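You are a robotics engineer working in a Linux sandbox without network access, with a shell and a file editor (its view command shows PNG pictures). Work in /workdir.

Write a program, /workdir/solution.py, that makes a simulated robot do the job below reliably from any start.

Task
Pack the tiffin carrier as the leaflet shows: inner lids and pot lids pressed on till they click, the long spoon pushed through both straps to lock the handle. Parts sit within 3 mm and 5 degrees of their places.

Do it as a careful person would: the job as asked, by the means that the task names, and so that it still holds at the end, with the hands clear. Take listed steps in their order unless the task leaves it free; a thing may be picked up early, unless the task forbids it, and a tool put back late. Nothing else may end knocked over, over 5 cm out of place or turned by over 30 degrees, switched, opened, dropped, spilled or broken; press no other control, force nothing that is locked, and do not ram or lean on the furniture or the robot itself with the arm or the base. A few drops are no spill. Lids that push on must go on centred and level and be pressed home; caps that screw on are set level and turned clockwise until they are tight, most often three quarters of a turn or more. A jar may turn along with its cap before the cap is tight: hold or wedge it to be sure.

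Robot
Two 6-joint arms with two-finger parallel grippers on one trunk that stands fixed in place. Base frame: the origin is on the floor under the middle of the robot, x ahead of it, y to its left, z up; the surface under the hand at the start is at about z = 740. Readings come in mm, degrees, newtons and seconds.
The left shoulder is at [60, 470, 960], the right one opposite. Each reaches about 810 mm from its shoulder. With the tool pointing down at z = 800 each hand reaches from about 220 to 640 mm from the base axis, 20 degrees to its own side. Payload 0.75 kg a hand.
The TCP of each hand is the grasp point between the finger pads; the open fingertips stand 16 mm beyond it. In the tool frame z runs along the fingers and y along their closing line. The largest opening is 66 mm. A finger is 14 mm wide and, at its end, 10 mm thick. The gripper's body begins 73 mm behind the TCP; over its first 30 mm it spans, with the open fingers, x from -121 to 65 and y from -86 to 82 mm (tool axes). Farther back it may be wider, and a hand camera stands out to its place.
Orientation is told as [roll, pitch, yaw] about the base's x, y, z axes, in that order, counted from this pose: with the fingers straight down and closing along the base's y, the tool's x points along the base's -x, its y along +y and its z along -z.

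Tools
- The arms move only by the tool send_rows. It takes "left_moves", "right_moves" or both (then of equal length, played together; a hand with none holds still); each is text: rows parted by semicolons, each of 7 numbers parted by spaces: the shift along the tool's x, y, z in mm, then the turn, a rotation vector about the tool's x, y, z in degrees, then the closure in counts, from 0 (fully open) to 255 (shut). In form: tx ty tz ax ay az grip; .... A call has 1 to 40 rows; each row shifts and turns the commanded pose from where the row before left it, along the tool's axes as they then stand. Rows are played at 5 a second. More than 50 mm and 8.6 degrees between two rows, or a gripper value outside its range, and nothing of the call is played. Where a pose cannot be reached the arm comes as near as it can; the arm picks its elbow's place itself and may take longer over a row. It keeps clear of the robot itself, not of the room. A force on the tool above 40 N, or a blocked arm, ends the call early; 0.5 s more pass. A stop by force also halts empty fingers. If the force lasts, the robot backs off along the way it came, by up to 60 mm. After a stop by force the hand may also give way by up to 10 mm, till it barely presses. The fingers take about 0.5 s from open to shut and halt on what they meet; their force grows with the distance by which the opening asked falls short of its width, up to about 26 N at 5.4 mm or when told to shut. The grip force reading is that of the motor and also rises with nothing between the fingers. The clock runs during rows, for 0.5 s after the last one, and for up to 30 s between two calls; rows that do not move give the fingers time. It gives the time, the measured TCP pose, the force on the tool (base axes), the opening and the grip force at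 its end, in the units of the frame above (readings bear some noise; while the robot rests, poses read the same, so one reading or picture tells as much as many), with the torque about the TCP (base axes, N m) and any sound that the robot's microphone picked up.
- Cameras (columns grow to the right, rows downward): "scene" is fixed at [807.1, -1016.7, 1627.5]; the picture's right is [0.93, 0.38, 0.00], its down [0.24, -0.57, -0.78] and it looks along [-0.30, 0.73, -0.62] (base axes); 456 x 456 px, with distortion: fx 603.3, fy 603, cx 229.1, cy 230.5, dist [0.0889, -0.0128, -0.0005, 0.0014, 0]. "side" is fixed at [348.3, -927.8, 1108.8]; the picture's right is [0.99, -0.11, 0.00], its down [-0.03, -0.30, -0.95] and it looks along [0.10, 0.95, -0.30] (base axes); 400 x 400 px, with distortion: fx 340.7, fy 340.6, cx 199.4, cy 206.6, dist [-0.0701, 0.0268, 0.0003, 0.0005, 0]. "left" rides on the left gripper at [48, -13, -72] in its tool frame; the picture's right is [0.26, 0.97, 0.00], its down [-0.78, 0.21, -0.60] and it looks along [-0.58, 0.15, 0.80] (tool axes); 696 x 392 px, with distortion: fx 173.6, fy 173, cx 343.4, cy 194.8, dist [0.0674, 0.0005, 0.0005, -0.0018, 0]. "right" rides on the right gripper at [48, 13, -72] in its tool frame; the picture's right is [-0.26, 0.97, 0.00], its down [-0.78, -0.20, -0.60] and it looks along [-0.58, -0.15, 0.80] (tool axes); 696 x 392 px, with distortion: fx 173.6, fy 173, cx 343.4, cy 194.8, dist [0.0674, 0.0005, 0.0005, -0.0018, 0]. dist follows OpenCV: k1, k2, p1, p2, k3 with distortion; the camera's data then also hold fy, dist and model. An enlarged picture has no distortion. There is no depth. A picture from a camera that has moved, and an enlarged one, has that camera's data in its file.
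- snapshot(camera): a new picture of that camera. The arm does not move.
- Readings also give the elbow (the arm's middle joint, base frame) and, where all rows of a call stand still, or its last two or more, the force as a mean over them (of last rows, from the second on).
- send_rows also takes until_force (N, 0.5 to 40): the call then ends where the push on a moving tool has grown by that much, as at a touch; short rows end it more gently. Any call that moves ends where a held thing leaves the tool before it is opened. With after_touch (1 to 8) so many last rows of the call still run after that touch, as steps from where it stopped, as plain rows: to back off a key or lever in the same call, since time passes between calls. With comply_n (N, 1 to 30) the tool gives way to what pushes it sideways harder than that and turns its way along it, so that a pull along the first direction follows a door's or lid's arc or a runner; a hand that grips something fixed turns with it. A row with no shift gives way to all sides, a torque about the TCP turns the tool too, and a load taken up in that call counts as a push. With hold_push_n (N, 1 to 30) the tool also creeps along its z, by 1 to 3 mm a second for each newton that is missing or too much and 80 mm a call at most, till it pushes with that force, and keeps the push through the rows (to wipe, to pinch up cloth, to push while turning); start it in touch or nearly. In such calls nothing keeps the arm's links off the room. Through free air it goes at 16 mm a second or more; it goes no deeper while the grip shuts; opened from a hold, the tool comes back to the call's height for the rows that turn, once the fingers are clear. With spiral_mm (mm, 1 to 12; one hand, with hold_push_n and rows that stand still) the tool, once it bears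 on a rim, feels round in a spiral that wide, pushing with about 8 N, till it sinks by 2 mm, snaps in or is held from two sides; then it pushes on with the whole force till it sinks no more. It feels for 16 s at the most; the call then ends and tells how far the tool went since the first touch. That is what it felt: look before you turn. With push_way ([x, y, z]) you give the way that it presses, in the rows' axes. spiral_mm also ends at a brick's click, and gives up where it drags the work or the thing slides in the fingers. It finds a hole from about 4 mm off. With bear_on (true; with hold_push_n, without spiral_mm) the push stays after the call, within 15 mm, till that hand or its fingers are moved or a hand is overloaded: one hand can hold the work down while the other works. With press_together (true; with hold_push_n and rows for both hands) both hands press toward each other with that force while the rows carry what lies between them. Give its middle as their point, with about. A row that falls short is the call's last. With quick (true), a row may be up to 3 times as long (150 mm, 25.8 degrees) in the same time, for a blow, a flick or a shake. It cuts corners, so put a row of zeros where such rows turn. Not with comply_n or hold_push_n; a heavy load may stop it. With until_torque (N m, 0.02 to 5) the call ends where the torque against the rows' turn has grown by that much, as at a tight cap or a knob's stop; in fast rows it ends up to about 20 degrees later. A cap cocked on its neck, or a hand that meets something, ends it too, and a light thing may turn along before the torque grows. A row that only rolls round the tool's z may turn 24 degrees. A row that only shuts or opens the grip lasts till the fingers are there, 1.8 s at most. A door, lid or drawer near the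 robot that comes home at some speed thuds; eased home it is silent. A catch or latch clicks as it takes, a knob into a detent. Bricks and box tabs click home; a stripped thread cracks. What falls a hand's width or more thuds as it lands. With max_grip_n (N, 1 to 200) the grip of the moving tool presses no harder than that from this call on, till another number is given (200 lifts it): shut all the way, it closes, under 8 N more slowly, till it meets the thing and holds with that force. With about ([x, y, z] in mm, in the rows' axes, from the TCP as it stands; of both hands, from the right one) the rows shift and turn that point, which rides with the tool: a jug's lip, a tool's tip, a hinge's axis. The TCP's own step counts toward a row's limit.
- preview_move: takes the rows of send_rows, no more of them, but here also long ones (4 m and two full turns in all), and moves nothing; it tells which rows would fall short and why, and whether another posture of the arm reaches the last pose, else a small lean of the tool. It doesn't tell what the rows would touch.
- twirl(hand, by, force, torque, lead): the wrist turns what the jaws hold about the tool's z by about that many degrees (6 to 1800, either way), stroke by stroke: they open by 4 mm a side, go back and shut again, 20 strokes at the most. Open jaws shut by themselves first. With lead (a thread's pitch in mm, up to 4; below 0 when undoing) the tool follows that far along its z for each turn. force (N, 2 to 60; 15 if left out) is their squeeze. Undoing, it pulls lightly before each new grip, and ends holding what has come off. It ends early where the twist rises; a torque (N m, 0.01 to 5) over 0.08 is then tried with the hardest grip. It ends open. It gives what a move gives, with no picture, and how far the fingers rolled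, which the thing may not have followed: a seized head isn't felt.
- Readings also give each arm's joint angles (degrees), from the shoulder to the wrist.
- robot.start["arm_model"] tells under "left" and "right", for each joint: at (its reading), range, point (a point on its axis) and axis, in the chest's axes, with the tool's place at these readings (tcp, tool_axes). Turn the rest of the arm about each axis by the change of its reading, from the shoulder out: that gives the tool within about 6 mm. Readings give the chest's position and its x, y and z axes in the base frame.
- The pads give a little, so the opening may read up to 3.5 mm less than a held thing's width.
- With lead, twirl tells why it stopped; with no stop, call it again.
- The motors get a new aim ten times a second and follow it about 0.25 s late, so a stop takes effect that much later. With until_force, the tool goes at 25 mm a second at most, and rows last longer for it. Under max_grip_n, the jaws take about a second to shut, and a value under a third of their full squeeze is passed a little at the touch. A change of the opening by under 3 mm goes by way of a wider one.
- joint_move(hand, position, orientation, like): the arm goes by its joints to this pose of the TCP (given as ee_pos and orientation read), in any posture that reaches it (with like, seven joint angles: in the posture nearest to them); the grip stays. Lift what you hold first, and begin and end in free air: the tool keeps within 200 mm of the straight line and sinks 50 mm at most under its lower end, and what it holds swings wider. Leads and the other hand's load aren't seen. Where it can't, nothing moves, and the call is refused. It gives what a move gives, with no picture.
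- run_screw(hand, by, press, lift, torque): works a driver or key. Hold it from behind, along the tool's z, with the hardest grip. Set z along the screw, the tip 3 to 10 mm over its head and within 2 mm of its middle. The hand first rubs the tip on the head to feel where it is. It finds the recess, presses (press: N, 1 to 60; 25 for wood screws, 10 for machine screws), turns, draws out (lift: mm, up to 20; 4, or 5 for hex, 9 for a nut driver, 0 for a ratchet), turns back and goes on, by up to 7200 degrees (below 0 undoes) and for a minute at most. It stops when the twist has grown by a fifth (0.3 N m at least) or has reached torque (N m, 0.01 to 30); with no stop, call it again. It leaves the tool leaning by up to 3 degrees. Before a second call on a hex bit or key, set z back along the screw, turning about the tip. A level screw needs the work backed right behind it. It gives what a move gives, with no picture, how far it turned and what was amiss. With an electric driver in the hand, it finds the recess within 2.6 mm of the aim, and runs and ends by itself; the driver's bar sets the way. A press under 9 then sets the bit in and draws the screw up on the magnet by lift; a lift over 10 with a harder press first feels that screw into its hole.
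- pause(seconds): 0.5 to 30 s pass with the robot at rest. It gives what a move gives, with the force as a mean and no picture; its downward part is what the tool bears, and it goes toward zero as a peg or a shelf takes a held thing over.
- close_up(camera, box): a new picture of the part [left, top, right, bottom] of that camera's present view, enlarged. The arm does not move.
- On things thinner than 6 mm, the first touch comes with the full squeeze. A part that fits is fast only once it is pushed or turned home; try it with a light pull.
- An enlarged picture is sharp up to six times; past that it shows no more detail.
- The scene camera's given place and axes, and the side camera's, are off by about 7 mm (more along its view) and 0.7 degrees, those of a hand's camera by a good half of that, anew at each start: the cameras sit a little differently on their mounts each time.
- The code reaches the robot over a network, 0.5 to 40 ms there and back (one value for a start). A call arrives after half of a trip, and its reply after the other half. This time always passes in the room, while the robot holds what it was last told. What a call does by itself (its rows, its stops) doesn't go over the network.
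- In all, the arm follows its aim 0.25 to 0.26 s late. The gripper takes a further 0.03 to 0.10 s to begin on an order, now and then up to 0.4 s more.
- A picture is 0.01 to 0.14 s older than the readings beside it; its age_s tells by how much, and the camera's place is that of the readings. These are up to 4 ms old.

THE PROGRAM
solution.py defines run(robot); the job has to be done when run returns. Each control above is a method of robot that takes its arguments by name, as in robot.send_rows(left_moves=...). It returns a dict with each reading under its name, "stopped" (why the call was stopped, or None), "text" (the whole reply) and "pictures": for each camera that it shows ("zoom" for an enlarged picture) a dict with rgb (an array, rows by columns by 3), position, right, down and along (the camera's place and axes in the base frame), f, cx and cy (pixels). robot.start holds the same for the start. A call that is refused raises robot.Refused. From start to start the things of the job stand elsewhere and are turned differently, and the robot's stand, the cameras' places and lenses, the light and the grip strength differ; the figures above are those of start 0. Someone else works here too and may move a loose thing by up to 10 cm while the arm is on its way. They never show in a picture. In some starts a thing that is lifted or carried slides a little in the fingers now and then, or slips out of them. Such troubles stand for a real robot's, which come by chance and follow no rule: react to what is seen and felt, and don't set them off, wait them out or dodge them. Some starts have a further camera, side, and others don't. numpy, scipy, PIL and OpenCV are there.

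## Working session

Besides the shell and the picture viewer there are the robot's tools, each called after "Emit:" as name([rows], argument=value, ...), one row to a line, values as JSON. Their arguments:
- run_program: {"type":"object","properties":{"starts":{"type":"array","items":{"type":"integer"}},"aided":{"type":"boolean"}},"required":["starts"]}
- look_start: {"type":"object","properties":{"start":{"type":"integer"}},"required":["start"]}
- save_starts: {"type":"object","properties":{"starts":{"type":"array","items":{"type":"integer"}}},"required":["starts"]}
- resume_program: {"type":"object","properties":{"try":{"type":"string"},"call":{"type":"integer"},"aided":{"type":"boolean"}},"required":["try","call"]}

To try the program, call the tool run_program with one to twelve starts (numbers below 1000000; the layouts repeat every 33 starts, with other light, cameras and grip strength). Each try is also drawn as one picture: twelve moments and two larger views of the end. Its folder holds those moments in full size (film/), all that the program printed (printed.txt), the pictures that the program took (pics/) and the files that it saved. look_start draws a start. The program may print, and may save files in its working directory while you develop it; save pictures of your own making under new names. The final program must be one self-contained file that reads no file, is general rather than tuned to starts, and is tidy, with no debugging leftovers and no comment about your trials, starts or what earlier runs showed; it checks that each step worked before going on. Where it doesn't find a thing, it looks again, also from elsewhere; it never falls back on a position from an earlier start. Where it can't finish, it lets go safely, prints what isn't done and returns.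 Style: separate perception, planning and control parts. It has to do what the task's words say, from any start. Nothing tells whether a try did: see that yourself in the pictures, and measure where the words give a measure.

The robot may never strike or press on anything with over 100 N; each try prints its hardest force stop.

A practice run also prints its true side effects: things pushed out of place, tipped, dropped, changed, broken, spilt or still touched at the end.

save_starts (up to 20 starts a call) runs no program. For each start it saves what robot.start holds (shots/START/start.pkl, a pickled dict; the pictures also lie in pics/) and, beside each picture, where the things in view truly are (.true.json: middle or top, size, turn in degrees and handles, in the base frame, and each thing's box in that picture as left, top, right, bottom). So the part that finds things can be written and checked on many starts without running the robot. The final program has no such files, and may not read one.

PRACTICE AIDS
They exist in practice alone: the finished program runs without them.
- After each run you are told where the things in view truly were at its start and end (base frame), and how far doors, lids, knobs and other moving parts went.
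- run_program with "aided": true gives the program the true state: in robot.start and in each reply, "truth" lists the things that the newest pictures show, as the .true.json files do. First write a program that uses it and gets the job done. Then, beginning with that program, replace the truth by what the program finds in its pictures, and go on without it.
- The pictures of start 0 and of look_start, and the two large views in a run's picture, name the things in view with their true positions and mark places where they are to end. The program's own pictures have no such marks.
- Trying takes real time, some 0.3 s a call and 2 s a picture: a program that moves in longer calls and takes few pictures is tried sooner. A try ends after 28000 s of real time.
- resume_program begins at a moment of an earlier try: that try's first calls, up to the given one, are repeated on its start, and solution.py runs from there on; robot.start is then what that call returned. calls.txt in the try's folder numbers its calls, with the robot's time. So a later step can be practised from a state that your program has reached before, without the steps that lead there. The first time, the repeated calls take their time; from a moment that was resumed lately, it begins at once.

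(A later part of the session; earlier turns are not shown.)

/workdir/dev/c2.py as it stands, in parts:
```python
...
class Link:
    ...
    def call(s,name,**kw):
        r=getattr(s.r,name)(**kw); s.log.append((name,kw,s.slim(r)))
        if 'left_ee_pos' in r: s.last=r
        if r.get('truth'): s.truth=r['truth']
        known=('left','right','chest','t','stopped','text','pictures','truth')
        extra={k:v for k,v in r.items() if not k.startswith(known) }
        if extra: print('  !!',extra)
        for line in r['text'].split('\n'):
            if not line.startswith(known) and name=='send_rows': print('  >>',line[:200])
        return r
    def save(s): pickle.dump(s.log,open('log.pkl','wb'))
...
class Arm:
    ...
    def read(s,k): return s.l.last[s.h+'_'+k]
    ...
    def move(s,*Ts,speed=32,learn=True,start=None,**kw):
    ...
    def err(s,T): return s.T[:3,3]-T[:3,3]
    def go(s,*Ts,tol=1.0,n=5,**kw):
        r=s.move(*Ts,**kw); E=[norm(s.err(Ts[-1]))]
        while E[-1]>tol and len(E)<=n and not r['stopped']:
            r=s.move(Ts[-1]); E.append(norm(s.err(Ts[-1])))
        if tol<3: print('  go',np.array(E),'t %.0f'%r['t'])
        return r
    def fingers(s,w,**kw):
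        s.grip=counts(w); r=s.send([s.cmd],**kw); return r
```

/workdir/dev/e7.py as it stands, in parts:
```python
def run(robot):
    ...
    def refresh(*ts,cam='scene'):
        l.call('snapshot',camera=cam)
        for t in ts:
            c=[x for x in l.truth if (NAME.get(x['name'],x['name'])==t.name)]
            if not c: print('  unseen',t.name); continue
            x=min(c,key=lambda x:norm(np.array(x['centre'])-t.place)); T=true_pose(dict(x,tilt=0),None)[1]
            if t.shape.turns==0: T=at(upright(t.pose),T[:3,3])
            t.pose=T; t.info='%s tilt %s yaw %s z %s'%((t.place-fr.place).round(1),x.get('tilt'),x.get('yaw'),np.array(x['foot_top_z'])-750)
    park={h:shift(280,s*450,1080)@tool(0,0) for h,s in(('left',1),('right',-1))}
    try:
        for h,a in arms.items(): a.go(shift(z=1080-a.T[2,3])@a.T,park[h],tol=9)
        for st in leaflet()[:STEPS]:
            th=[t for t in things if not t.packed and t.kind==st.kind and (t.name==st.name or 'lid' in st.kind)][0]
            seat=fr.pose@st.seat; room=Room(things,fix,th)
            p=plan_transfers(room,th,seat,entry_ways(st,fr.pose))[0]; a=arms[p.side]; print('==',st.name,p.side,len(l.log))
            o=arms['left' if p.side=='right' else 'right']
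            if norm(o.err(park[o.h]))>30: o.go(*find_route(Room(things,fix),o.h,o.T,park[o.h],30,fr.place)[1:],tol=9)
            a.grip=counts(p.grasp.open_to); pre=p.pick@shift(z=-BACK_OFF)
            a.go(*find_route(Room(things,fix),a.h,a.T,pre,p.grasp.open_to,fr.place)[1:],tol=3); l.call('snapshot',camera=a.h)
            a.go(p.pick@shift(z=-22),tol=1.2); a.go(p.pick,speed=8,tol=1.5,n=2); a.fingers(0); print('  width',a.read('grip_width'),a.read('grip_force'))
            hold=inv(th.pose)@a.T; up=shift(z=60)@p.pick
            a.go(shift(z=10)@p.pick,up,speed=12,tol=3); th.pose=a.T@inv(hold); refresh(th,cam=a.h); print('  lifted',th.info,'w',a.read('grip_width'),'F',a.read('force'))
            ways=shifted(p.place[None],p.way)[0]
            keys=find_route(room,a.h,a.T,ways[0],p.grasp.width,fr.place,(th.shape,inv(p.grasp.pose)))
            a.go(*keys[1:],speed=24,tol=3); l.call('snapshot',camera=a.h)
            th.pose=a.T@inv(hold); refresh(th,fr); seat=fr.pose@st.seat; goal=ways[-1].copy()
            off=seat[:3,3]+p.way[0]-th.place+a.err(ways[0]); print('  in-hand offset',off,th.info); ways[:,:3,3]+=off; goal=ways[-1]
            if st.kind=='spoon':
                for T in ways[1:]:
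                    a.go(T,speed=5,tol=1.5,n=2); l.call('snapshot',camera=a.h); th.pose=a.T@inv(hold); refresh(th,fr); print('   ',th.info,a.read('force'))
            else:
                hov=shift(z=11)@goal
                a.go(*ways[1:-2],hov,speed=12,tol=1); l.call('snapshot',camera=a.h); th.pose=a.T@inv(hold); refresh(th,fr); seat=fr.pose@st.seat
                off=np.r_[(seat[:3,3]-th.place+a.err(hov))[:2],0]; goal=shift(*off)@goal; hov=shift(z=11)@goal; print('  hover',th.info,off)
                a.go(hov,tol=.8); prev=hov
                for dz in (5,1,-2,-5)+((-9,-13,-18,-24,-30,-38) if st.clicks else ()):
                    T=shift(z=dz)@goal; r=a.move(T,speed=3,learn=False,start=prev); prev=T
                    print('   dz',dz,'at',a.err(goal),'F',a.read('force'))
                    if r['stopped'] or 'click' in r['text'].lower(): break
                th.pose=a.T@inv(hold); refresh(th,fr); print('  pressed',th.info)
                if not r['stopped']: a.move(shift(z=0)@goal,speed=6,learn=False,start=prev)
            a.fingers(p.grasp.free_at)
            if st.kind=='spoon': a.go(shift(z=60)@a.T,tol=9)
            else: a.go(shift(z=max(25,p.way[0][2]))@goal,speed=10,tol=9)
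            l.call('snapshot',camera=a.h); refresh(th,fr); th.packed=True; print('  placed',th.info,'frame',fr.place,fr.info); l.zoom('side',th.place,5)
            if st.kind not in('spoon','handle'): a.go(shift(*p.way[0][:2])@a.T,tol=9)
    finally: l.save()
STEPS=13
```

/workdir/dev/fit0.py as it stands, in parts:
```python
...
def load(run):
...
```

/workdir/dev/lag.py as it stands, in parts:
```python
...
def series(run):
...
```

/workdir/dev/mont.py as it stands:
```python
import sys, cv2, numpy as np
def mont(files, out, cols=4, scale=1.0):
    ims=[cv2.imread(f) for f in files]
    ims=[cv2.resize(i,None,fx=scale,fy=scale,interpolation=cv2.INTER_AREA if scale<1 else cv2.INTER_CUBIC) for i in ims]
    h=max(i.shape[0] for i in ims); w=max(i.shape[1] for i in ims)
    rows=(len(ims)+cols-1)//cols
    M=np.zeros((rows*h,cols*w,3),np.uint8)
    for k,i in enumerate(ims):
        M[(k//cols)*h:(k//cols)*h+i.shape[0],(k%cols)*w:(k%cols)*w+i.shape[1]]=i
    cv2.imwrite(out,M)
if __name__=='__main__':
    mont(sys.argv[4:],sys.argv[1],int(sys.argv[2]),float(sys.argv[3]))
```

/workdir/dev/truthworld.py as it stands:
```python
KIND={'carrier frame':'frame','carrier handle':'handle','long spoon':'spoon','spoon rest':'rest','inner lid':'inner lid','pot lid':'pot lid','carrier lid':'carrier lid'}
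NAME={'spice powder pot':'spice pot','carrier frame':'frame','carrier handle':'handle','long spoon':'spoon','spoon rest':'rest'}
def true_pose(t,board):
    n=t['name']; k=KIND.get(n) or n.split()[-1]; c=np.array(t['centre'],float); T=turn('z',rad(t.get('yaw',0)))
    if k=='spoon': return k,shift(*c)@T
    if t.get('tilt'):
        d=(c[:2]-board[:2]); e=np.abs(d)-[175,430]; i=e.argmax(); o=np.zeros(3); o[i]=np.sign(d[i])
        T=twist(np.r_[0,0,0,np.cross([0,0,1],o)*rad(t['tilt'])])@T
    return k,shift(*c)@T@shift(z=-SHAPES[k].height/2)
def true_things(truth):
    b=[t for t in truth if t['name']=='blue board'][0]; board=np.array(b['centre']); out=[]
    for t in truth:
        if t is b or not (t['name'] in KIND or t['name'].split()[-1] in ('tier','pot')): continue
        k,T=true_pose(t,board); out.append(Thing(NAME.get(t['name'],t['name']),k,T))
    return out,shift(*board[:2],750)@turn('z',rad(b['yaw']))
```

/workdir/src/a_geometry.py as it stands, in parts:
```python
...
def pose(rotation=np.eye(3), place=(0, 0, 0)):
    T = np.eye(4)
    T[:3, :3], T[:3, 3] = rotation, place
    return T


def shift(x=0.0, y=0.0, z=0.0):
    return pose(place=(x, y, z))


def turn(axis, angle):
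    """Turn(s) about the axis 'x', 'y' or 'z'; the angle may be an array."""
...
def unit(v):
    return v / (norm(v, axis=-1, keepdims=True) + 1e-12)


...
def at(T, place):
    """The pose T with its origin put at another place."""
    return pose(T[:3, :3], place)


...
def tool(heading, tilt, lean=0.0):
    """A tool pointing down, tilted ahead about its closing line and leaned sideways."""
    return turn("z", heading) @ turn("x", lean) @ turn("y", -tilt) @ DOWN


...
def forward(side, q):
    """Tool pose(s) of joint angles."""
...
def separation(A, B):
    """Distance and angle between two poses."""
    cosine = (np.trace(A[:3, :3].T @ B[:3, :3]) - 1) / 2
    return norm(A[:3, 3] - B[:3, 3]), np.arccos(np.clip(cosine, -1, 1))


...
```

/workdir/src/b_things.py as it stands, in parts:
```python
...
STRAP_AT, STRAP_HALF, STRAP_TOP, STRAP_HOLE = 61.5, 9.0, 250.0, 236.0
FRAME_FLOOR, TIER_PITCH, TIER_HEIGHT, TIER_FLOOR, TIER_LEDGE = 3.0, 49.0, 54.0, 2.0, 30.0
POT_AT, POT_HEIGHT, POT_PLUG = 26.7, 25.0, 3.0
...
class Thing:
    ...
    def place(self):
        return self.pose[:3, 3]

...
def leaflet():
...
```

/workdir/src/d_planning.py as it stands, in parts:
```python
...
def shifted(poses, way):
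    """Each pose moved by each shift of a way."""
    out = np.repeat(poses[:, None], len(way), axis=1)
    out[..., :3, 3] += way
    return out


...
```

```bash
cd /workdir; cat > dev/lag2.py <<'E'
import sys; sys.path.insert(0,'/workdir/dev')
from lag import *
def jac(h,q):
    T=forward(h,q); J=np.zeros((6,6))
    for j in range(6):
        d=np.zeros(6); d[j]=1e-5; B=forward(h,q+d); J[:3,j]=(B[:3,3]-T[:3,3])/1e-2; J[3:,j]=Rotation.from_matrix(B[:3,:3]@T[:3,:3].T).as_rotvec()/1e-5
    return J
def tau(d): 
    h=d['h']; return -jac(h,rad(d['q'])).T@np.r_[d['r'][h+'_force'],d['r'][h+'_ft_torque']]
if __name__=='__main__':
  for d in series(sys.argv[1]):
    if int(sys.argv[2])<=d['i']<=int(sys.argv[3]): print(d['i'],d['n'],'dq',(d['q']-d['q0'])[[0,1,2,4]],'lag',(d['c']-d['q'])[[0,1,2,4]],'tau',tau(d)[[0,1,2,4]])
E
python3 dev/lag2.py runs/010_start0 20 34| sed 's/  */ /g'; echo;  python3 dev/lag2.py runs/010_start0 185 200| sed 's/  */ /g'; echo; python3 dev/lag2.py runs/008_start6 8 26| sed 's/  */ /g'
```

```text
21 17 dq [-12.53 16.95 -21.6 4.34] lag [-0.07 -0.4 0.85 -0.53] tau [-0.08 -1.2 -0.65 -0.16]
22 1 dq [ 0.36 -0.11 0.48 0.12] lag [ 0.05 -2.05 1.28 -0.97] tau [-0.42 -2.26 0.2 1.22]
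23 1 dq [ 0.1 0.01 0.62 -0.49] lag [-0.4 -2.39 1.1 -0.92] tau [ 0.45 -1.78 0.59 1.36]
24 1 dq [-0.41 -0.02 -0.28 0.23] lag [-0.22 -2.71 0.4 -0.94] tau [-0.37 -3.51 -1.28 0.39]
25 1 dq [ 0. -0.44 0.23 -0.49] lag [ 0.15 -2.59 0.94 -0.7 ] tau [-0.21 -1.53 0.83 1.55]
26 1 dq [0.44 0.03 0.04 0.07] lag [-0.11 -1.17 0.12 -0.24] tau [-0.04 -2.05 -1.08 -0.08]
29 1 dq [-0.18 0.04 0.14 0.39] lag [-0.3 -2.76 1.18 -0.61] tau [ 0.24 -1.26 1.37 1.93]
30 1 dq [-0.13 -0.66 0.87 -0.71] lag [-0.21 -2.29 0.47 -0.46] tau [-0.1 -1.73 1.06 1.75]
31 1 dq [-0.04 0. -0.33 0.32] lag [ 0.09 -0.71 -0.39 -0.25] tau [-0.11 -2.94 -2.81 -1.27]
32 1 dq [ 0.21 0.06 -0.53 0.18] lag [ 0. -0.3 -0.25 -0.42] tau [ 0.46 -3.19 -3.49 -1.85]
33 1 dq [-0.06 0.33 0.17 -0.5 ] lag [-0.2 -0.23 0.54 -0.39] tau [ 0.04 -0.8 -0.38 -0.09]
34 1 dq [-0.1 0.36 -0.14 0.64] lag [-0.13 -0.51 0.47 -0.5 ] tau [-0.33 -2.07 -2.02 -0.94]

185 15 dq [ 11.99 18.7 -27.37 9.63] lag [ 0.24 -0.04 1.25 -1.13] tau [0.49 0.33 0.25 0.03]
186 1 dq [-0.12 -0.13 1.71 -1.72] lag [-0.1 -1.6 0.44 -0.22] tau [-0.69 0.56 2.16 1.84]
187 2 dq [-0.1 -0.15 -1.19 1.16] lag [-0.08 -1.68 0.41 -0.47] tau [-0.41 -0.26 1.06 1.18]
188 1 dq [-0.01 -0.25 0.93 -0.77] lag [ 0. -1.51 0.53 -0.19] tau [-0.25 0.31 1.78 1.58]
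189 1 dq [ 0.02 -0.02 -0.33 0.35] lag [ 0.06 -0.02 -0.27 0.06] tau [-0.2 -0.74 -1.56 -1.14]
190 1 dq [-0.01 0.1 -0.49 0.44] lag [ 0.09 0.07 -0. -0.2 ] tau [-0.37 -0.53 -1.5 -1.2 ]
193 1 dq [ 0. -0.02 0.26 -0.11] lag [ 0.2 -1.01 1.08 -0.74] tau [-0.28 0.45 1.13 0.87]
194 1 dq [ 0.02 0.08 0.63 -0.51] lag [ 0.25 -1.34 0.79 -0.53] tau [-0.11 0.95 2.19 1.64]
195 1 dq [-0.03 -0.08 -0.39 0.47] lag [ 0.31 -1.44 0.17 -0.51] tau [ 0.23 -1.41 -0.9 -0.13]
196 1 dq [ 0.02 -0.07 0.72 -0.73] lag [ 0.35 -1.43 0.26 -0.28] tau [0.19 0.16 1.76 1.62]
197 1 dq [-0. 0.05 -1.1 1.04] lag [ 0.39 -1.35 0.34 -0.73] tau [ 0.44 -0.86 -0.33 0.16]
198 1 dq [ 0.02 -0.04 0.87 -0.92] lag [ 0.42 -1.39 0.56 -0.43] tau [-0.2 0.32 1.69 1.47]
199 2 dq [ 0.04 -0.11 0.91 -1.11] lag [ 0.38 0.01 0.38 -0.2 ] tau [0.01 0.85 0.89 0.4 ]
200 2 dq [ 0.08 -0.04 0.51 -0.6 ] lag [ 0.3 0.31 0.42 -0.27] tau [0.05 5.34 3.47 0.57]

8 1 dq [ 0.27 0.38 -0.4 0.16] lag [ -5.43 -15.57 6.19 31.28] tau [-0.18 -0.31 -1.41 -0.76]
9 1 dq [ 0.25 0.02 -0.04 -0. ] lag [ -5.33 -15.42 6.17 31.42] tau [ 0.57 -0.67 -1.33 -0.62]
10 1 dq [ 0.25 0.33 -0.51 0.87] lag [ -5.23 -15.58 6.63 30.7 ] tau [ 0.07 -0.56 -1.26 -0.59]
11 1 dq [ 0.32 0.22 -0.04 -0.03] lag [ -5.19 -15.63 6.61 30.87] tau [ 0.17 -0.26 -1.09 -0.62]
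12 1 dq [ 0.23 0.26 -0.16 0.19] lag [ -5.07 -15.72 6.72 30.83] tau [ 0.37 -0.71 -1.59 -0.76]
13 1 dq [ 0.09 0.21 -0.23 0.15] lag [ -4.81 -15.76 6.89 30.82] tau [-0.14 -0.35 -1.38 -0.81]
14 1 dq [ 0.27 0.27 -0.18 0.17] lag [ -4.73 -15.86 7. 30.8 ] tau [ 0.49 -0.08 -1.18 -0.72]
15 1 dq [-0.04 0.03 -0.17 0.17] lag [ -5.05 -16.07 7.24 30.49] tau [ 0.14 -0.51 -1.38 -0.71]
16 1 dq [-0.09 0.02 -0.04 0.05] lag [ -5.31 -16.26 7.34 30.29] tau [-0.36 -0.07 0.18 0.08]
17 1 dq [-0.43 -0.07 0.44 -0.79] lag [ -5.23 -16.36 6.96 30.94] tau [-0.25 0.03 0.54 0.35]
18 1 dq [-0.4 -0.02 0.04 0. ] lag [ -5.18 -16.51 6.98 30.79] tau [-0.15 0.51 1.02 0.51]
19 1 dq [ 0.05 -0.04 0.11 -0.12] lag [ -5.58 -16.64 6.93 30.76] tau [-0.37 -0.04 1.06 0.69]
20 1 dq [-0.25 -0.09 0.32 -0.4 ] lag [ -5.68 -16.72 6.67 31.01] tau [0.15 0.21 1.41 0.8 ]
21 1 dq [-0.23 -0.12 0. 0.05] lag [ -5.8 -16.77 6.73 30.81] tau [ 0.33 -0.15 1.12 0.73]
22 1 dq [-0.33 -0.38 0.28 -0.26] lag [ -5.82 -16.56 6.5 30.92] tau [-0.13 -0.47 0.9 0.7 ]
23 1 dq [-0.11 -0.04 0.11 -0.17] lag [ -6.06 -16.68 6.44 30.94] tau [-0.4 0.05 1.16 0.79]
24 1 dq [-0.49 -0.16 0.02 -0.07] lag [ -5.92 -16.69 6.48 30.85] tau [-0.53 -0.11 0.91 0.6 ]
25 1 dq [-0.11 -0.57 0.74 -0.87] lag [ -6.16 -16.28 5.8 31.57] tau [-0.18 -0.11 0.93 0.58]
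26 1 dq [-0.32 -0.22 0.14 0.03] lag [ -6.19 -16.23 5.71 31.39] tau [-0.2 -0.18 1.05 0.69]
```

```bash
cd /workdir; python3 - <<'E'
import sys; sys.path.insert(0,'dev')
from lag import *
for run in('008_start6','008_start0'):
  rec=pickle.load(open(f'runs/{run}/rec.pkl','rb'))
  print(run)
  for i in list(range(4,38)) if run[-1]=='6' else range(17,38):
    r=rec[i]; A=forward('right',rad(r[1])); B=forward('right',rad(r[2])); Z=turn('z',-rad(r[1][0]))[:3,:3]
    print(i,'pos',Z@(A[:3,3]-B[:3,3]),'rot',Z@Rotation.from_matrix(A[:3,:3]@B[:3,:3].T).as_rotvec(degrees=True), end=' | ' if i%2==0 else '\n')
E
```

```text
008_start6
4 pos [2.64 0.21 8.36] rot [-0.1  -1.12  0.06] | 5 pos [1.62 0.09 8.23] rot [-0.03 -1.03 -0.04]
6 pos [1.98 0.51 7.19] rot [ 0.11 -0.74 -0.05] | 7 pos [2.81 0.81 7.05] rot [ 0.23 -1.2  -0.09]
8 pos [2.7  0.36 7.71] rot [ 0.3  -1.1  -0.19] | 9 pos [2.81 0.89 8.17] rot [ 0.4  -1.11 -0.14]
10 pos [2.76 0.8  8.13] rot [-0.01 -1.03 -0.1 ] | 11 pos [2.72 0.87 8.59] rot [ 0.08 -1.04 -0.15]
12 pos [ 1.95 -2.03  9.03] rot [-0.4  -1.3  -0.17] | 13 pos [ 1.26 -2.29  9.57] rot [-0.22 -1.51 -0.01]
14 pos [ 0.09 -1.51 11.61] rot [-0.28 -1.41 -0.16] | 15 pos [-0.18 -0.75 12.65] rot [-0.41 -1.7  -0.06]
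16 pos [-0.87 -1.86 13.39] rot [-0.12 -1.83 -0.04] | 17 pos [-1.34 -2.13 15.03] rot [-0.34 -1.87  0.15]
18 pos [-1.57 -1.78 14.76] rot [-0.17 -2.05  0.13] | 19 pos [-1.22 -1.96 14.1 ] rot [-0.44 -1.97  0.17]
20 pos [-1.94 -1.98 14.74] rot [-0.15 -2.07  0.2 ] | 21 pos [-2.21 -0.39 14.27] rot [-0.14 -2.18  0.17]
22 pos [-1.94 -1.89 13.91] rot [-0.14 -1.76 -0.17] | 23 pos [-1.56 -0.47 13.64] rot [ 0.1  -1.93 -0.02]
24 pos [-1.67 -0.92 14.37] rot [-0.17 -2.05  0.08] | 25 pos [-1.69 -0.73 13.7 ] rot [-0.38 -1.98  0.08]
26 pos [-1.16  0.61 12.57] rot [ 0.01 -1.48 -0.12] | 27 pos [-0.53  1.24 11.44] rot [ 0.15 -1.22 -0.04]
28 pos [ 1.51  0.86 11.71] rot [ 0.22 -1.45 -0.2 ] | 29 pos [2.08 1.07 9.87] rot [ 0.33 -1.28 -0.11]
30 pos [2.29 1.39 9.04] rot [ 0.37 -1.3  -0.12] | 31 pos [2.89 1.54 9.  ] rot [-0.06 -1.15 -0.07]
32 pos [2.06 1.68 8.66] rot [ 0.1  -1.08 -0.13] | 33 pos [2.71 1.91 7.63] rot [ 0.2  -0.9  -0.23]
34 pos [3.39 1.15 8.49] rot [ 0.29 -1.24 -0.23] | 35 pos [3.16 0.7  8.85] rot [ 0.15 -1.17  0.16]
36 pos [2.03 1.49 8.61] rot [ 0.33 -1.   -0.09] | 37 pos [2.43 1.35 7.27] rot [ 0.32 -0.87 -0.14]
008_start0
17 pos [-1.76 -2.87 14.93] rot [-0.31 -1.78  0.15]
18 pos [-1.56 -2.56 13.96] rot [-0.5  -1.72  0.25] | 19 pos [-1.74 -1.35 13.3 ] rot [-0.29 -1.81  0.02]
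20 pos [-1.49 -2.51 13.54] rot [-0.4  -1.77  0.08] | 21 pos [-2.   -2.46 13.67] rot [-0.56 -1.83  0.23]
22 pos [-2.26 -2.43 13.71] rot [-0.39 -1.99  0.31] | 23 pos [-1.98 -1.5  14.44] rot [-0.27 -2.03 -0.06]
24 pos [-1.49 -2.63 13.87] rot [-0.51 -2.05 -0.06] | 25 pos [-2.48 -2.24 14.1 ] rot [-0.64 -2.01  0.1 ]
26 pos [-1.93  0.73 12.97] rot [-0.05 -1.67  0.08] | 27 pos [-0.39  1.23 12.74] rot [ 0.   -1.69  0.06]
28 pos [ 0.03 -0.03 11.61] rot [ 0.06 -1.4  -0.11] | 29 pos [ 1.23  1.13 10.97] rot [ 0.11 -1.42 -0.02]
30 pos [ 2.45  1.66 10.24] rot [ 0.19 -1.34 -0.14] | 31 pos [2.7  1.77 9.3 ] rot [ 0.25 -1.04 -0.2 ]
32 pos [3.64 1.97 9.16] rot [ 0.18 -1.11 -0.27] | 33 pos [2.68 1.63 8.23] rot [ 0.06 -1.27  0.17]
34 pos [2.79 0.78 7.69] rot [ 0.12 -0.96  0.21] | 35 pos [3.18 1.62 7.85] rot [ 0.35 -1.35  0.12]
36 pos [3.48 1.77 7.81] rot [ 0.26 -1.19  0.11] | 37 pos [2.65 1.4  8.57] rot [ 0.16 -1.24  0.15]
```

```bash
cd /workdir; cat > dev/e8.py <<'E'
def run(robot):
    global PLAY
    l=Link(robot); arms={h:Arm(l,h) for h in('left','right')}
    FULL=PLAY.copy(); rng=np.random.default_rng(int(robot.start['left_ee_pos'][0]))
    ST={'full':(FULL,1,0),'fullO':(FULL,1,1),'part':(rad([.1,.6,.25,.08,.08,.08]),.8,1),'q2':(rad([.1,.6,0,0,0,0]),.8,1),'none':(FULL*0,1,1),'partN':(rad([.1,.6,.25,.08,.08,.08]),.8,0)}
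    res=[]
    try:
        for h,s in(('left',1),('right',-1)):
            a=arms[h]; a.go(shift(z=1080-a.T[2,3])@a.T,shift(280,s*450,1080)@tool(0,0),tol=9)
        a=arms['right']
        for name,G in (('far',shift(600,-330,900)@tool(rad(60),0)),('mid',shift(560,-330,900)@tool(rad(10),rad(30))),('near',shift(380,-330,900)@tool(rad(-30),rad(10)))):
            for rep in range(2):
                for sn,(P,gain,keep) in ST.items():
                    PLAY=FULL; d=rng.normal(0,1,3); d[2]=0; d=unit(d)*60
                    a.move(shift(*d)@shift(z=22)@G); PLAY=P; a.move(shift(z=22)@G); E=[a.err(G)]
                    for k in range(6):
                        T=a.T; e=a.err(G); tgt=at(T if keep else G,T[:3,3]-[e[0]*gain,e[1]*gain,3])
                        a.move(tgt,speed=4); E.append(a.err(G))
                    res.append((name,sn,np.array(E),deg(separation(a.T,G)[1])))
    finally: pickle.dump(res,open('res.pkl','wb')); l.save()
E
cat src/a_geometry.py src/b_things.py dev/c2.py dev/e8.py > solution.py; python3 -c "import solution"
```

```text
(no output)
```

Emit:
run_program(starts=[0,6,17])

```text
start 0: the program ran to its end; ended at 283 s after 290 calls; force stops 0; side effects: none; picture: runs/011_start0/film.png
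truly, at the start (base frame, mm): carrier frame middle [415.0, 20.0, 875.0], turned -90.0 degrees; rice tier middle [550.0, -140.0, 777.0], turned -90.0 degrees; dal tier middle [585.0, 168.0, 777.0], turned 100.0 degrees; rasam tier middle [633.0, 373.0, 777.0], turned 9.0 degrees; empty tier middle [400.0, -140.0, 777.0], turned -90.0 degrees; spice powder pot middle [515.0, -255.0, 762.0], turned -90.0 degrees; cashew pot middle [528.0, -404.0, 762.0], turned 162.0 degrees; carrier lid middle [570.0, 20.0, 764.0], turned -90.0 degrees; carrier handle middle [335.0, -280.0, 777.0], turned -90.0 degrees; long spoon middle [312.0, 28.0, 768.0], turned -90.0 degrees; inner lid middle [400.0, 180.0, 758.0], turned -90.0 degrees; inner lid middle [430.0, 393.0, 758.0], turned -3.0 degrees; pot lid middle [377.0, -415.0, 758.0], turned -106.0 degrees; pot lid middle [425.0, -255.0, 760.0], turned -90.0 degrees; spoon rest middle [312.0, 45.0, 760.0], turned -90.0 degrees; blue board middle [460.0, 20.0, 745.0], turned -90.0 degrees
truly, at the end (base frame, mm): carrier frame middle [415.0, 20.0, 875.0], turned -90.0 degrees; rice tier middle [550.0, -140.0, 777.0], turned -90.0 degrees; dal tier middle [585.0, 168.0, 777.0], turned 100.0 degrees; rasam tier middle [633.0, 373.0, 777.0], turned 9.0 degrees; empty tier middle [400.0, -140.0, 777.0], turned -90.0 degrees; spice powder pot middle [515.0, -255.0, 762.0], turned -90.0 degrees; cashew pot middle [528.0, -404.0, 762.0], turned 162.0 degrees; carrier lid middle [570.0, 20.0, 764.0], turned -90.0 degrees; carrier handle middle [335.0, -280.0, 777.0], turned -90.0 degrees; long spoon middle [312.0, 28.0, 768.0], turned -90.0 degrees; inner lid middle [400.0, 180.0, 758.0], turned -90.0 degrees; inner lid middle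 [430.0, 393.0, 758.0], turned -3.0 degrees; pot lid middle [377.0, -415.0, 758.0], turned -106.0 degrees; pot lid middle [425.0, -255.0, 760.0], turned -90.0 degrees; orange t-shirt middle [388.0, 612.0, 778.0]; blue board middle [460.0, 20.0, 745.0], turned -90.0 degrees

start 6: the program ran to its end; ended at 294 s after 290 calls; force stops 0; side effects: none; picture: runs/011_start6/film.png
truly, at the start (base frame, mm): carrier frame middle [465.0, 70.0, 875.0], turned -90.0 degrees; rice tier middle [600.0, -90.0, 777.0], turned -90.0 degrees; dal tier middle [668.0, 228.0, 777.0], turned 94.0 degrees; rasam tier middle [568.0, 373.0, 777.0], turned 95.0 degrees; empty tier middle [450.0, -90.0, 777.0], turned -90.0 degrees; spice powder pot middle [596.0, -209.0, 762.0], turned -163.0 degrees; cashew pot middle [625.0, -312.0, 762.0], turned 25.0 degrees; carrier lid middle [616.0, 90.0, 764.0], turned -91.0 degrees; carrier handle middle [385.0, -230.0, 777.0], turned -90.0 degrees; long spoon middle [362.0, 78.0, 768.0], turned -90.0 degrees; inner lid middle [450.0, 230.0, 758.0], turned -90.0 degrees; inner lid middle [364.0, 426.0, 758.0], turned -60.0 degrees; pot lid middle [477.0, -326.0, 760.0], turned 139.0 degrees; pot lid middle [475.0, -205.0, 760.0], turned -90.0 degrees; spoon rest middle [362.0, 95.0, 760.0], turned -90.0 degrees; blue board middle [510.0, 70.0, 745.0], turned -90.0 degrees
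truly, at the end (base frame, mm): carrier frame middle [465.0, 70.0, 875.0], turned -90.0 degrees; rice tier middle [600.0, -90.0, 777.0], turned -90.0 degrees; dal tier middle [668.0, 228.0, 777.0], turned 94.0 degrees; rasam tier middle [568.0, 373.0, 777.0], turned 95.0 degrees; empty tier middle [450.0, -90.0, 777.0], turned -90.0 degrees; spice powder pot middle [596.0, -209.0, 762.0], turned -163.0 degrees; cashew pot middle [625.0, -312.0, 762.0], turned 25.0 degrees; carrier lid middle [616.0, 90.0, 764.0], turned -91.0 degrees; carrier handle middle [385.0, -230.0, 777.0], turned -90.0 degrees; long spoon middle [362.0, 78.0, 768.0], turned -90.0 degrees; inner lid middle [450.0, 230.0, 758.0], turned -90.0 degrees; inner lid middle [364.0, 426.0, 758.0], turned -60.0 degrees; pot lid middle [477.0, -326.0, 760.0], turned 139.0 degrees; pot lid middle [475.0, -205.0, 760.0], turned -90.0 degrees; orange t-shirt middle [439.0, 662.0, 778.0]

start 17: the program ran to its end; ended at 285 s after 290 calls; force stops 0; side effects: none; picture: runs/011_start17/film.png
truly, at the start (base frame, mm): carrier frame middle [415.0, 70.0, 875.0], turned -90.0 degrees; rice tier middle [550.0, -90.0, 777.0], turned -90.0 degrees; dal tier middle [550.0, 230.0, 777.0], turned -90.0 degrees; rasam tier middle [548.0, 414.0, 777.0], turned 30.0 degrees; empty tier middle [400.0, -90.0, 777.0], turned -90.0 degrees; spice powder pot middle [574.0, -203.0, 762.0], turned 92.0 degrees; cashew pot middle [412.0, -355.0, 762.0], turned -35.0 degrees; carrier lid middle [570.0, 70.0, 764.0], turned -90.0 degrees; carrier handle middle [335.0, -230.0, 777.0], turned -90.0 degrees; long spoon middle [312.0, 78.0, 768.0], turned -90.0 degrees; inner lid middle [400.0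, 230.0, 758.0], turned -90.0 degrees; inner lid middle [352.0, 395.0, 758.0], turned 10.0 degrees; pot lid middle [425.0, -285.0, 760.0], turned -90.0 degrees; pot lid middle [425.0, -205.0, 760.0], turned -90.0 degrees; spoon rest middle [312.0, 95.0, 760.0], turned -90.0 degrees; blue board middle [460.0, 70.0, 745.0], turned -90.0 degrees
truly, at the end (base frame, mm): carrier frame middle [415.0, 70.0, 875.0], turned -90.0 degrees; rice tier middle [550.0, -90.0, 777.0], turned -90.0 degrees; dal tier middle [550.0, 230.0, 777.0], turned -90.0 degrees; rasam tier middle [548.0, 414.0, 777.0], turned 30.0 degrees; empty tier middle [400.0, -90.0, 777.0], turned -90.0 degrees; spice powder pot middle [574.0, -203.0, 762.0], turned 92.0 degrees; cashew pot middle [412.0, -355.0, 762.0], turned -35.0 degrees; carrier lid middle [570.0, 70.0, 764.0], turned -90.0 degrees; carrier handle middle [335.0, -230.0, 777.0], turned -90.0 degrees; long spoon middle [312.0, 78.0, 768.0], turned -90.0 degrees; inner lid middle [400.0, 230.0, 758.0], turned -90.0 degrees; inner lid middle [352.0, 395.0, 758.0], turned 10.0 degrees; pot lid middle [425.0, -285.0, 760.0], turned -90.0 degrees; pot lid middle [425.0, -205.0, 760.0], turned -90.0 degrees; orange t-shirt middle [389.0, 662.0, 778.0]; tiffin carrier leaflet middle [768.0, -166.0, 873.0], turned -90.0 degrees
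```

```bash
cd /workdir; python3 - <<'E'
import pickle,glob,numpy as np
np.set_printoptions(linewidth=200,suppress=True,precision=1)
R=sum((pickle.load(open(f,'rb')) for f in glob.glob('runs/011*/res.pkl')),[])
for n in('far','mid','near'):
  for s in('full','fullO','part','partN','q2','none'):
    E=np.array([r[2] for r in R if r[0]==n and r[1]==s]); print(n,s,len(E),'rms lateral',np.sqrt((E[...,:2]**2).sum(2).mean(0)),'z',E[...,2].mean(0)[[0,-1]],'ang %.1f'%np.mean([r[3] for r in R if r[0]==n and r[1]==s]))
E
```

```text
far full 6 rms lateral [7.2 0.9 1.1 1.1 0.9 1.2 1.1] z [22.2  3.9] ang 0.3
far fullO 6 rms lateral [3.8 1.2 0.8 0.7 1.1 0.7 0.9] z [18.2 -0.6] ang 0.5
far part 6 rms lateral [3.  1.1 0.7 1.1 1.  0.7 1.4] z [20.7  1.9] ang 0.5
far partN 6 rms lateral [5.1 1.1 0.9 0.8 0.9 1.2 1. ] z [24.8  8.3] ang 0.3
far q2 6 rms lateral [10.   2.9  1.   1.1  1.   1.2  0.5] z [25.1  9.7] ang 0.6
far none 6 rms lateral [8.  0.9 1.4 1.  0.6 0.6 0.7] z [24.4  6.8] ang 0.8
mid full 6 rms lateral [1.6 1.2 0.9 1.2 0.7 0.8 0.8] z [21.4  2. ] ang 0.3
mid fullO 6 rms lateral [2.8 1.  1.  0.8 0.8 0.9 0.9] z [20.2  1.6] ang 0.5
mid part 6 rms lateral [4.2 1.7 1.4 1.5 1.  0.7 0.8] z [21.5  5.1] ang 0.5
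mid partN 6 rms lateral [3.6 2.  1.4 1.2 1.1 1.2 1. ] z [21.2  3.7] ang 0.3
mid q2 6 rms lateral [4.9 1.5 0.8 1.5 2.  1.1 0.8] z [24.9 10.4] ang 0.7
mid none 6 rms lateral [4.5 1.4 1.6 1.7 0.9 0.9 0.7] z [20.9 12.6] ang 0.8
near full 6 rms lateral [4.2 1.7 0.9 0.9 0.9 0.8 1.2] z [22.   0.3] ang 0.3
near fullO 6 rms lateral [3.1 1.5 1.2 1.  1.  0.8 0.8] z [23.   1.7] ang 0.4
near part 6 rms lateral [3.8 2.2 1.2 1.5 0.9 1.  0.9] z [23.5  5.5] ang 0.6
near partN 6 rms lateral [5.5 1.7 1.8 1.3 0.6 0.9 1.1] z [22.3  3.2] ang 0.4
near q2 6 rms lateral [7.3 1.6 0.6 1.3 1.6 0.5 0.4] z [26.6  9.2] ang 0.7
near none 6 rms lateral [5.6 1.2 0.8 1.8 1.9 0.7 0.8] z [21.2  8.6] ang 0.6
```

```bash
cd /workdir
sed -i 's/= 3.0, 49.0, 54.0, 2.0, 30.0/= 4.0, 49.0, 54.0, 5.0, 31.0/' src/b_things.py
python3 - <<'E'
s=open('/workdir/dev/c2.py').read()
s=s.replace("""        extra={k:v for k,v in r.items() if not k.startswith(known) }
        if extra: print('  !!',extra)
""","")
s=s.replace("    def fingers(s,w","""    def glide(s,G,d,hs,**kw):
        for h in hs:
            r=s.move(shift(*d*h)@G,speed=4,**kw)
        return r
    def fingers(s,w""")
open('/workdir/dev/c2.py','w').write(s)
s=open('/workdir/dev/e7.py').read()
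s=s.replace("    park={h:","""    for t in things:
        if t is not fr and norm((t.place-fr.place)[:2])<45: t.packed=True
    park={h:""")
s=s.replace("        for st in leaflet()[:STEPS]:\n            th=[t for t in things if not t.packed and t.kind==st.kind and (t.name==st.name or 'lid' in st.kind)][0]","""        todo=leaflet()[FIRST:]; tries=0
        while todo and tries<9:
            st=todo[0]; tries+=1
            th=[t for t in things if not t.packed and t.kind==st.kind and (t.name==st.name or 'lid' in st.kind)][0]""")
s=s.replace("a.go(p.pick@shift(z=-22),tol=1.2); a.go(p.pick,speed=8,tol=1.5,n=2);","a.glide(p.pick,-p.pick[:3,2],(26,20,10,4,0)); print('  grasp err',a.err(p.pick));")
s=s.replace("a.go(shift(z=10)@p.pick,up,speed=12,tol=3);","a.move(shift(z=15)@p.pick,speed=6); print('  w',a.read('grip_width')); a.move(shift(z=35)@p.pick,speed=8); print('  w',a.read('grip_width')); a.move(up,speed=12);")
s=s.replace("            ways=shifted(p.place[None]","            if a.read('grip_width')<1: a.fingers(20); refresh(th); continue\n            todo.pop(0)\n            ways=shifted(p.place[None]")
s=s.replace("hov=shift(z=11)@goal\n                a.go(*ways[1:-2],hov,speed=12,tol=1)","hov=shift(z=(30 if st.kind=='handle' else 16))@goal\n                a.move(*ways[1:-2],hov,speed=12)")
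s=s.replace("hov=shift(z=11)@goal; print('  hover',th.info,off)\n                a.go(hov,tol=.8); prev=hov","hs=(27,24,21) if st.kind=='handle' else (13,10,7); hov=shift(z=hs[-1])@goal; print('  hover',th.info,off)\n                a.glide(goal,np.array([0,0,1]),hs); prev=hov")
s=s.replace("for dz in (5,1,-2,-5)+((-9,-13,-18,-24,-30,-38) if st.clicks else ()):","for dz in ((17,13,9) if st.kind=='handle' else ())+(4,1,-2,-5)+((-9,-13,-18,-24) if st.clicks else ()):")
s=s.replace("'click' in r['text'].lower()","r.get('heard')")
s=s.replace("a.go(T,speed=5,tol=1.5,n=2)","a.move(T,speed=5); a.move(T)")
s=s.replace("STEPS=13","FIRST=7")
s=s.replace("ways=shifted(p.place[None],p.way)[0]\n","ways=shifted(p.place[None],p.way if st.kind!='spoon' else np.outer([175,152,140,100,60,30,20,8,0],fr.pose[:3,0]))[0]\n")
open('/workdir/dev/e7.py','w').write(s)
E
grep -n "^28[0-9]" runs/010_start0/calls.txt | cut -c1-80; cat src/a_geometry.py src/b_things.py src/d_planning.py dev/truthworld.py dev/c2.py dev/e7.py > solution.py; python3 -c "import solution"
```

```text
280:280 317.2 s send_rows
281:281 318.4 s send_rows
282:282 320.3 s send_rows
283:283 320.4 s snapshot
284:284 320.4 s snapshot
285:285 320.4 s close_up
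286:286 322.5 s send_rows
287:287 328.8 s send_rows
288:288 329.7 s send_rows
289:289 329.7 s snapshot
```

Emit:
resume_program(try="010_start0", call=286, aided=true)

```text
start 0: the program crashed; ended at 385 s after 52 calls; force stops 0; side effects: none; picture: runs/012_start0/film.png
truly, at the start (base frame, mm): carrier frame middle [415.0, 20.0, 875.0], turned -90.0 degrees; rice tier middle [550.0, -140.0, 777.0], turned -90.0 degrees; dal tier middle [585.0, 168.0, 777.0], turned 100.0 degrees; rasam tier middle [633.0, 373.0, 777.0], turned 9.0 degrees; empty tier middle [400.0, -140.0, 777.0], turned -90.0 degrees; spice powder pot middle [515.0, -255.0, 762.0], turned -90.0 degrees; cashew pot middle [528.0, -404.0, 762.0], turned 162.0 degrees; carrier lid middle [570.0, 20.0, 764.0], turned -90.0 degrees; carrier handle middle [335.0, -280.0, 777.0], turned -90.0 degrees; long spoon middle [312.0, 28.0, 768.0], turned -90.0 degrees; inner lid middle [400.0, 180.0, 758.0], turned -90.0 degrees; inner lid middle [430.0, 393.0, 758.0], turned -3.0 degrees; pot lid middle [377.0, -415.0, 758.0], turned -106.0 degrees; pot lid middle [425.0, -255.0, 760.0], turned -90.0 degrees; spoon rest middle [312.0, 45.0, 760.0], turned -90.0 degrees; blue board middle [460.0, 20.0, 745.0], turned -90.0 degrees
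truly, at the end (base frame, mm): carrier frame middle [422.0, 15.0, 875.0], turned -89.0 degrees; rice tier middle [422.0, 16.0, 781.0], turned -71.0 degrees; dal tier middle [421.0, 17.0, 830.0], turned 89.0 degrees; rasam tier middle [419.0, 17.0, 881.0], turned -31.0 degrees; empty tier middle [421.0, 16.0, 930.0], turned -78.0 degrees; spice powder pot middle [421.0, 42.0, 920.0], turned -84.0 degrees; cashew pot middle [423.0, -12.0, 920.0], turned -149.0 degrees; carrier lid middle [570.0, 20.0, 764.0], turned -90.0 degrees; carrier handle middle [335.0, -280.0, 777.0], turned -90.0 degrees; long spoon middle [312.0, 28.0, 768.0], turned -90.0 degrees; inner lid middle [421.0, 17.0, 843.0], turned -103.0 degrees; inner lid middle [419.0, 17.0, 893.0], turned -44.0 degrees; pot lid middle [377.0, -416.0, 758.0], turned -105.0 degrees; pot lid middle [425.0, -255.0, 760.0], turned -90.0 degrees; spoon rest middle [312.0, 45.0, 760.0], turned -90.0 degrees; blue board middle [460.0, 20.0, 745.0], turned -90.0 degrees
== spice pot right 4
  grasp err [0.8 0.2 0.9]
  width 3.2 26.0
  w 3.2
  w 0.2
  stopped: stopped in row 2 (right hand): the held thing left the tool; the commanded pose is now the measured one
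  lifted [  72.  -266.    -0.5] tilt 0 yaw -100.0 z [ 0. 25.] w 0.2 F [1.0, -0.7, 1.6]
== spice pot right 20
  grasp err [ 0.4 -0.4  0.2]
  width 3.3 25.6
  w 3.2
  w 3.2
  lifted [  72.  -268.    58.5] tilt 5 yaw -101.0 z [56. 86.] w 3.2 F [0.2, 0.0, -2.7]
  in-hand offset [0.3 2.3 2.3] [-130.    22.   217.5] tilt 6 yaw -85.0 z [214. 245.]
  hover [  1.   27.  170.5] tilt 6 yaw -85.0 z [167. 199.] [ 0.5 -1.4  0. ]
   dz 4 at [-0.9  0.8  2.6] F [3.1, 3.8, 1.5]
   dz 1 at [-0.9  0.9  2.1] F [2.4, 3.2, 3.6]
   dz -2 at [-0.7  1.1  0.9] F [2.1, 2.7, 4.1]
   dz -5 at [-0.6  1.8  0.2] F [0.1, 1.4, 4.9]
  pressed [  0.   28.  158.5] tilt 3 yaw -85.0 z [157. 185.]
  placed [ -1.   27.  157.5] tilt 2 yaw -84.0 z [157. 184.] frame [422.  15. 750.] [0. 0. 0.] tilt 0 yaw -89.0 z [  0. 250.]
Traceback (most recent call last):
  File "solution.py", line 749, in run
    l.call('snapshot',camera=a.h); refresh(th,fr); th.packed=True; print('  placed',th.info,'frame',fr.place,fr.info); l.zoom('side',th.place,5)
                                                                                                                       ~~~~~~^^^^^^^^^^^^^^^^^^^
  File "solution.py", line 641, in zoom
    pic=s.r.start['pictures'][cam]
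        ~~~~~~~~~~~~~~~~~~~~~^^^^^
KeyError: 'side'
```

```bash
cd /workdir; python3 - <<'E'
import pickle
log=pickle.load(open('runs/012_start0/log.pkl','rb'))
for i,(n,kw,r) in enumerate(log):
    if n=='snapshot' or i==0:
        print(i,kw.get('camera'),[(t['name'][:5],t['centre'],t.get('tilt')) for t in r['truth'] if t['name'] in('rasam tier','empty tier','dal tier')])
    elif i>33: print(i,r['right_ee_pos'],r['right_force'],r['right_grip_width'],r.get('heard'))
E
ls runs/012_start0/pics/*.png | tr '\n' ' '; python3 dev/mont.py /tmp/m.png 2 1 $(ls runs/012_start0/pics/*right.png | tail -4)
```

```text
0 None [('dal t', [421.0, 16.0, 830.0], 0), ('rasam', [419.0, 17.0, 881.0], 2), ('empty', [421.0, 16.0, 930.0], 2)]
1 scene [('dal t', [421.0, 16.0, 830.0], 0), ('rasam', [419.0, 17.0, 881.0], 2), ('empty', [421.0, 16.0, 930.0], 2)]
7 right [('dal t', [421.0, 16.0, 830.0], 0), ('rasam', [419.0, 17.0, 881.0], 2), ('empty', [421.0, 16.0, 930.0], 2)]
17 right [('dal t', [421.0, 16.0, 830.0], 0), ('rasam', [419.0, 17.0, 881.0], 2), ('empty', [421.0, 16.0, 930.0], 2)]
19 scene [('dal t', [421.0, 16.0, 830.0], 0), ('rasam', [419.0, 17.0, 881.0], 2), ('empty', [421.0, 16.0, 930.0], 2)]
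22 right [('dal t', [421.0, 16.0, 830.0], 0), ('rasam', [419.0, 17.0, 881.0], 2), ('empty', [421.0, 16.0, 930.0], 2)]
32 right [('dal t', [421.0, 16.0, 830.0], 0), ('rasam', [419.0, 17.0, 881.0], 2), ('empty', [421.0, 16.0, 930.0], 2)]
34 [269.7, 32.3, 1006.1] [-2.5, -5.1, -1.9] 3.2 None
35 right [('dal t', [421.0, 16.0, 830.0], 0), ('rasam', [419.0, 17.0, 881.0], 2), ('empty', [421.0, 16.0, 930.0], 2)]
36 scene [('dal t', [421.0, 16.0, 830.0], 0), ('rasam', [419.0, 17.0, 881.0], 2), ('empty', [421.0, 16.0, 930.0], 2)]
37 [401.7, 36.4, 959.4] [0.9, 1.6, 1.4] 3.2 None
38 right [('dal t', [421.0, 16.0, 830.0], 0), ('rasam', [419.0, 17.0, 881.0], 2), ('empty', [421.0, 16.0, 930.0], 2)]
39 scene [('dal t', [421.0, 16.0, 830.0], 0), ('rasam', [419.0, 17.0, 881.0], 2), ('empty', [421.0, 16.0, 930.0], 2)]
40 [399.3, 36.9, 955.9] [4.5, 5.7, 0.0] 3.2 None
41 [399.2, 36.7, 953.5] [5.4, 6.9, 0.2] 2.9 None
42 [398.7, 36.6, 951.7] [5.0, 7.4, 0.1] 2.9 None
43 [399.5, 36.9, 948.0] [3.1, 3.8, 1.5] 2.9 None
44 [399.5, 37.0, 947.5] [2.4, 3.2, 3.6] 2.9 None
45 [399.7, 37.2, 946.3] [2.1, 2.7, 4.1] 2.9 None
46 [399.8, 37.9, 945.6] [0.1, 1.4, 4.9] 2.9 None
47 scene [('dal t', [421.0, 17.0, 830.0], 0), ('rasam', [419.0, 17.0, 881.0], 2), ('empty', [421.0, 16.0, 930.0], 2)]
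48 [399.3, 36.4, 948.7] [-1.0, -1.0, -2.6] 2.9 None
49 [399.6, 36.9, 949.4] [1.4, 0.9, -1.0] 8.4 None
50 [401.1, 34.1, 1013.1] [-3.3, -5.9, -1.9] 8.4 None
51 right [('dal t', [421.0, 17.0, 830.0], 0), ('rasam', [419.0, 17.0, 881.0], 2), ('empty', [421.0, 16.0, 930.0], 2)]
52 scene [('dal t', [421.0, 17.0, 830.0], 0), ('rasam', [419.0, 17.0, 881.0], 2), ('empty', [421.0, 16.0, 930.0], 2)]
runs/012_start0/pics/320_scene.png runs/012_start0/pics/326_right.png runs/012_start0/pics/337_right.png runs/012_start0/pics/339_scene.png runs/012_start0/pics/342_right.png runs/012_start0/pics/352_right.png runs/012_start0/pics/356_right.png runs/012_start0/pics/357_scene.png runs/012_start0/pics/359_right.png runs/012_start0/pics/360_scene.png runs/012_start0/pics/368_scene.png runs/012_start0/pics/372_right.png runs/012_start0/pics/373_scene.png 
```

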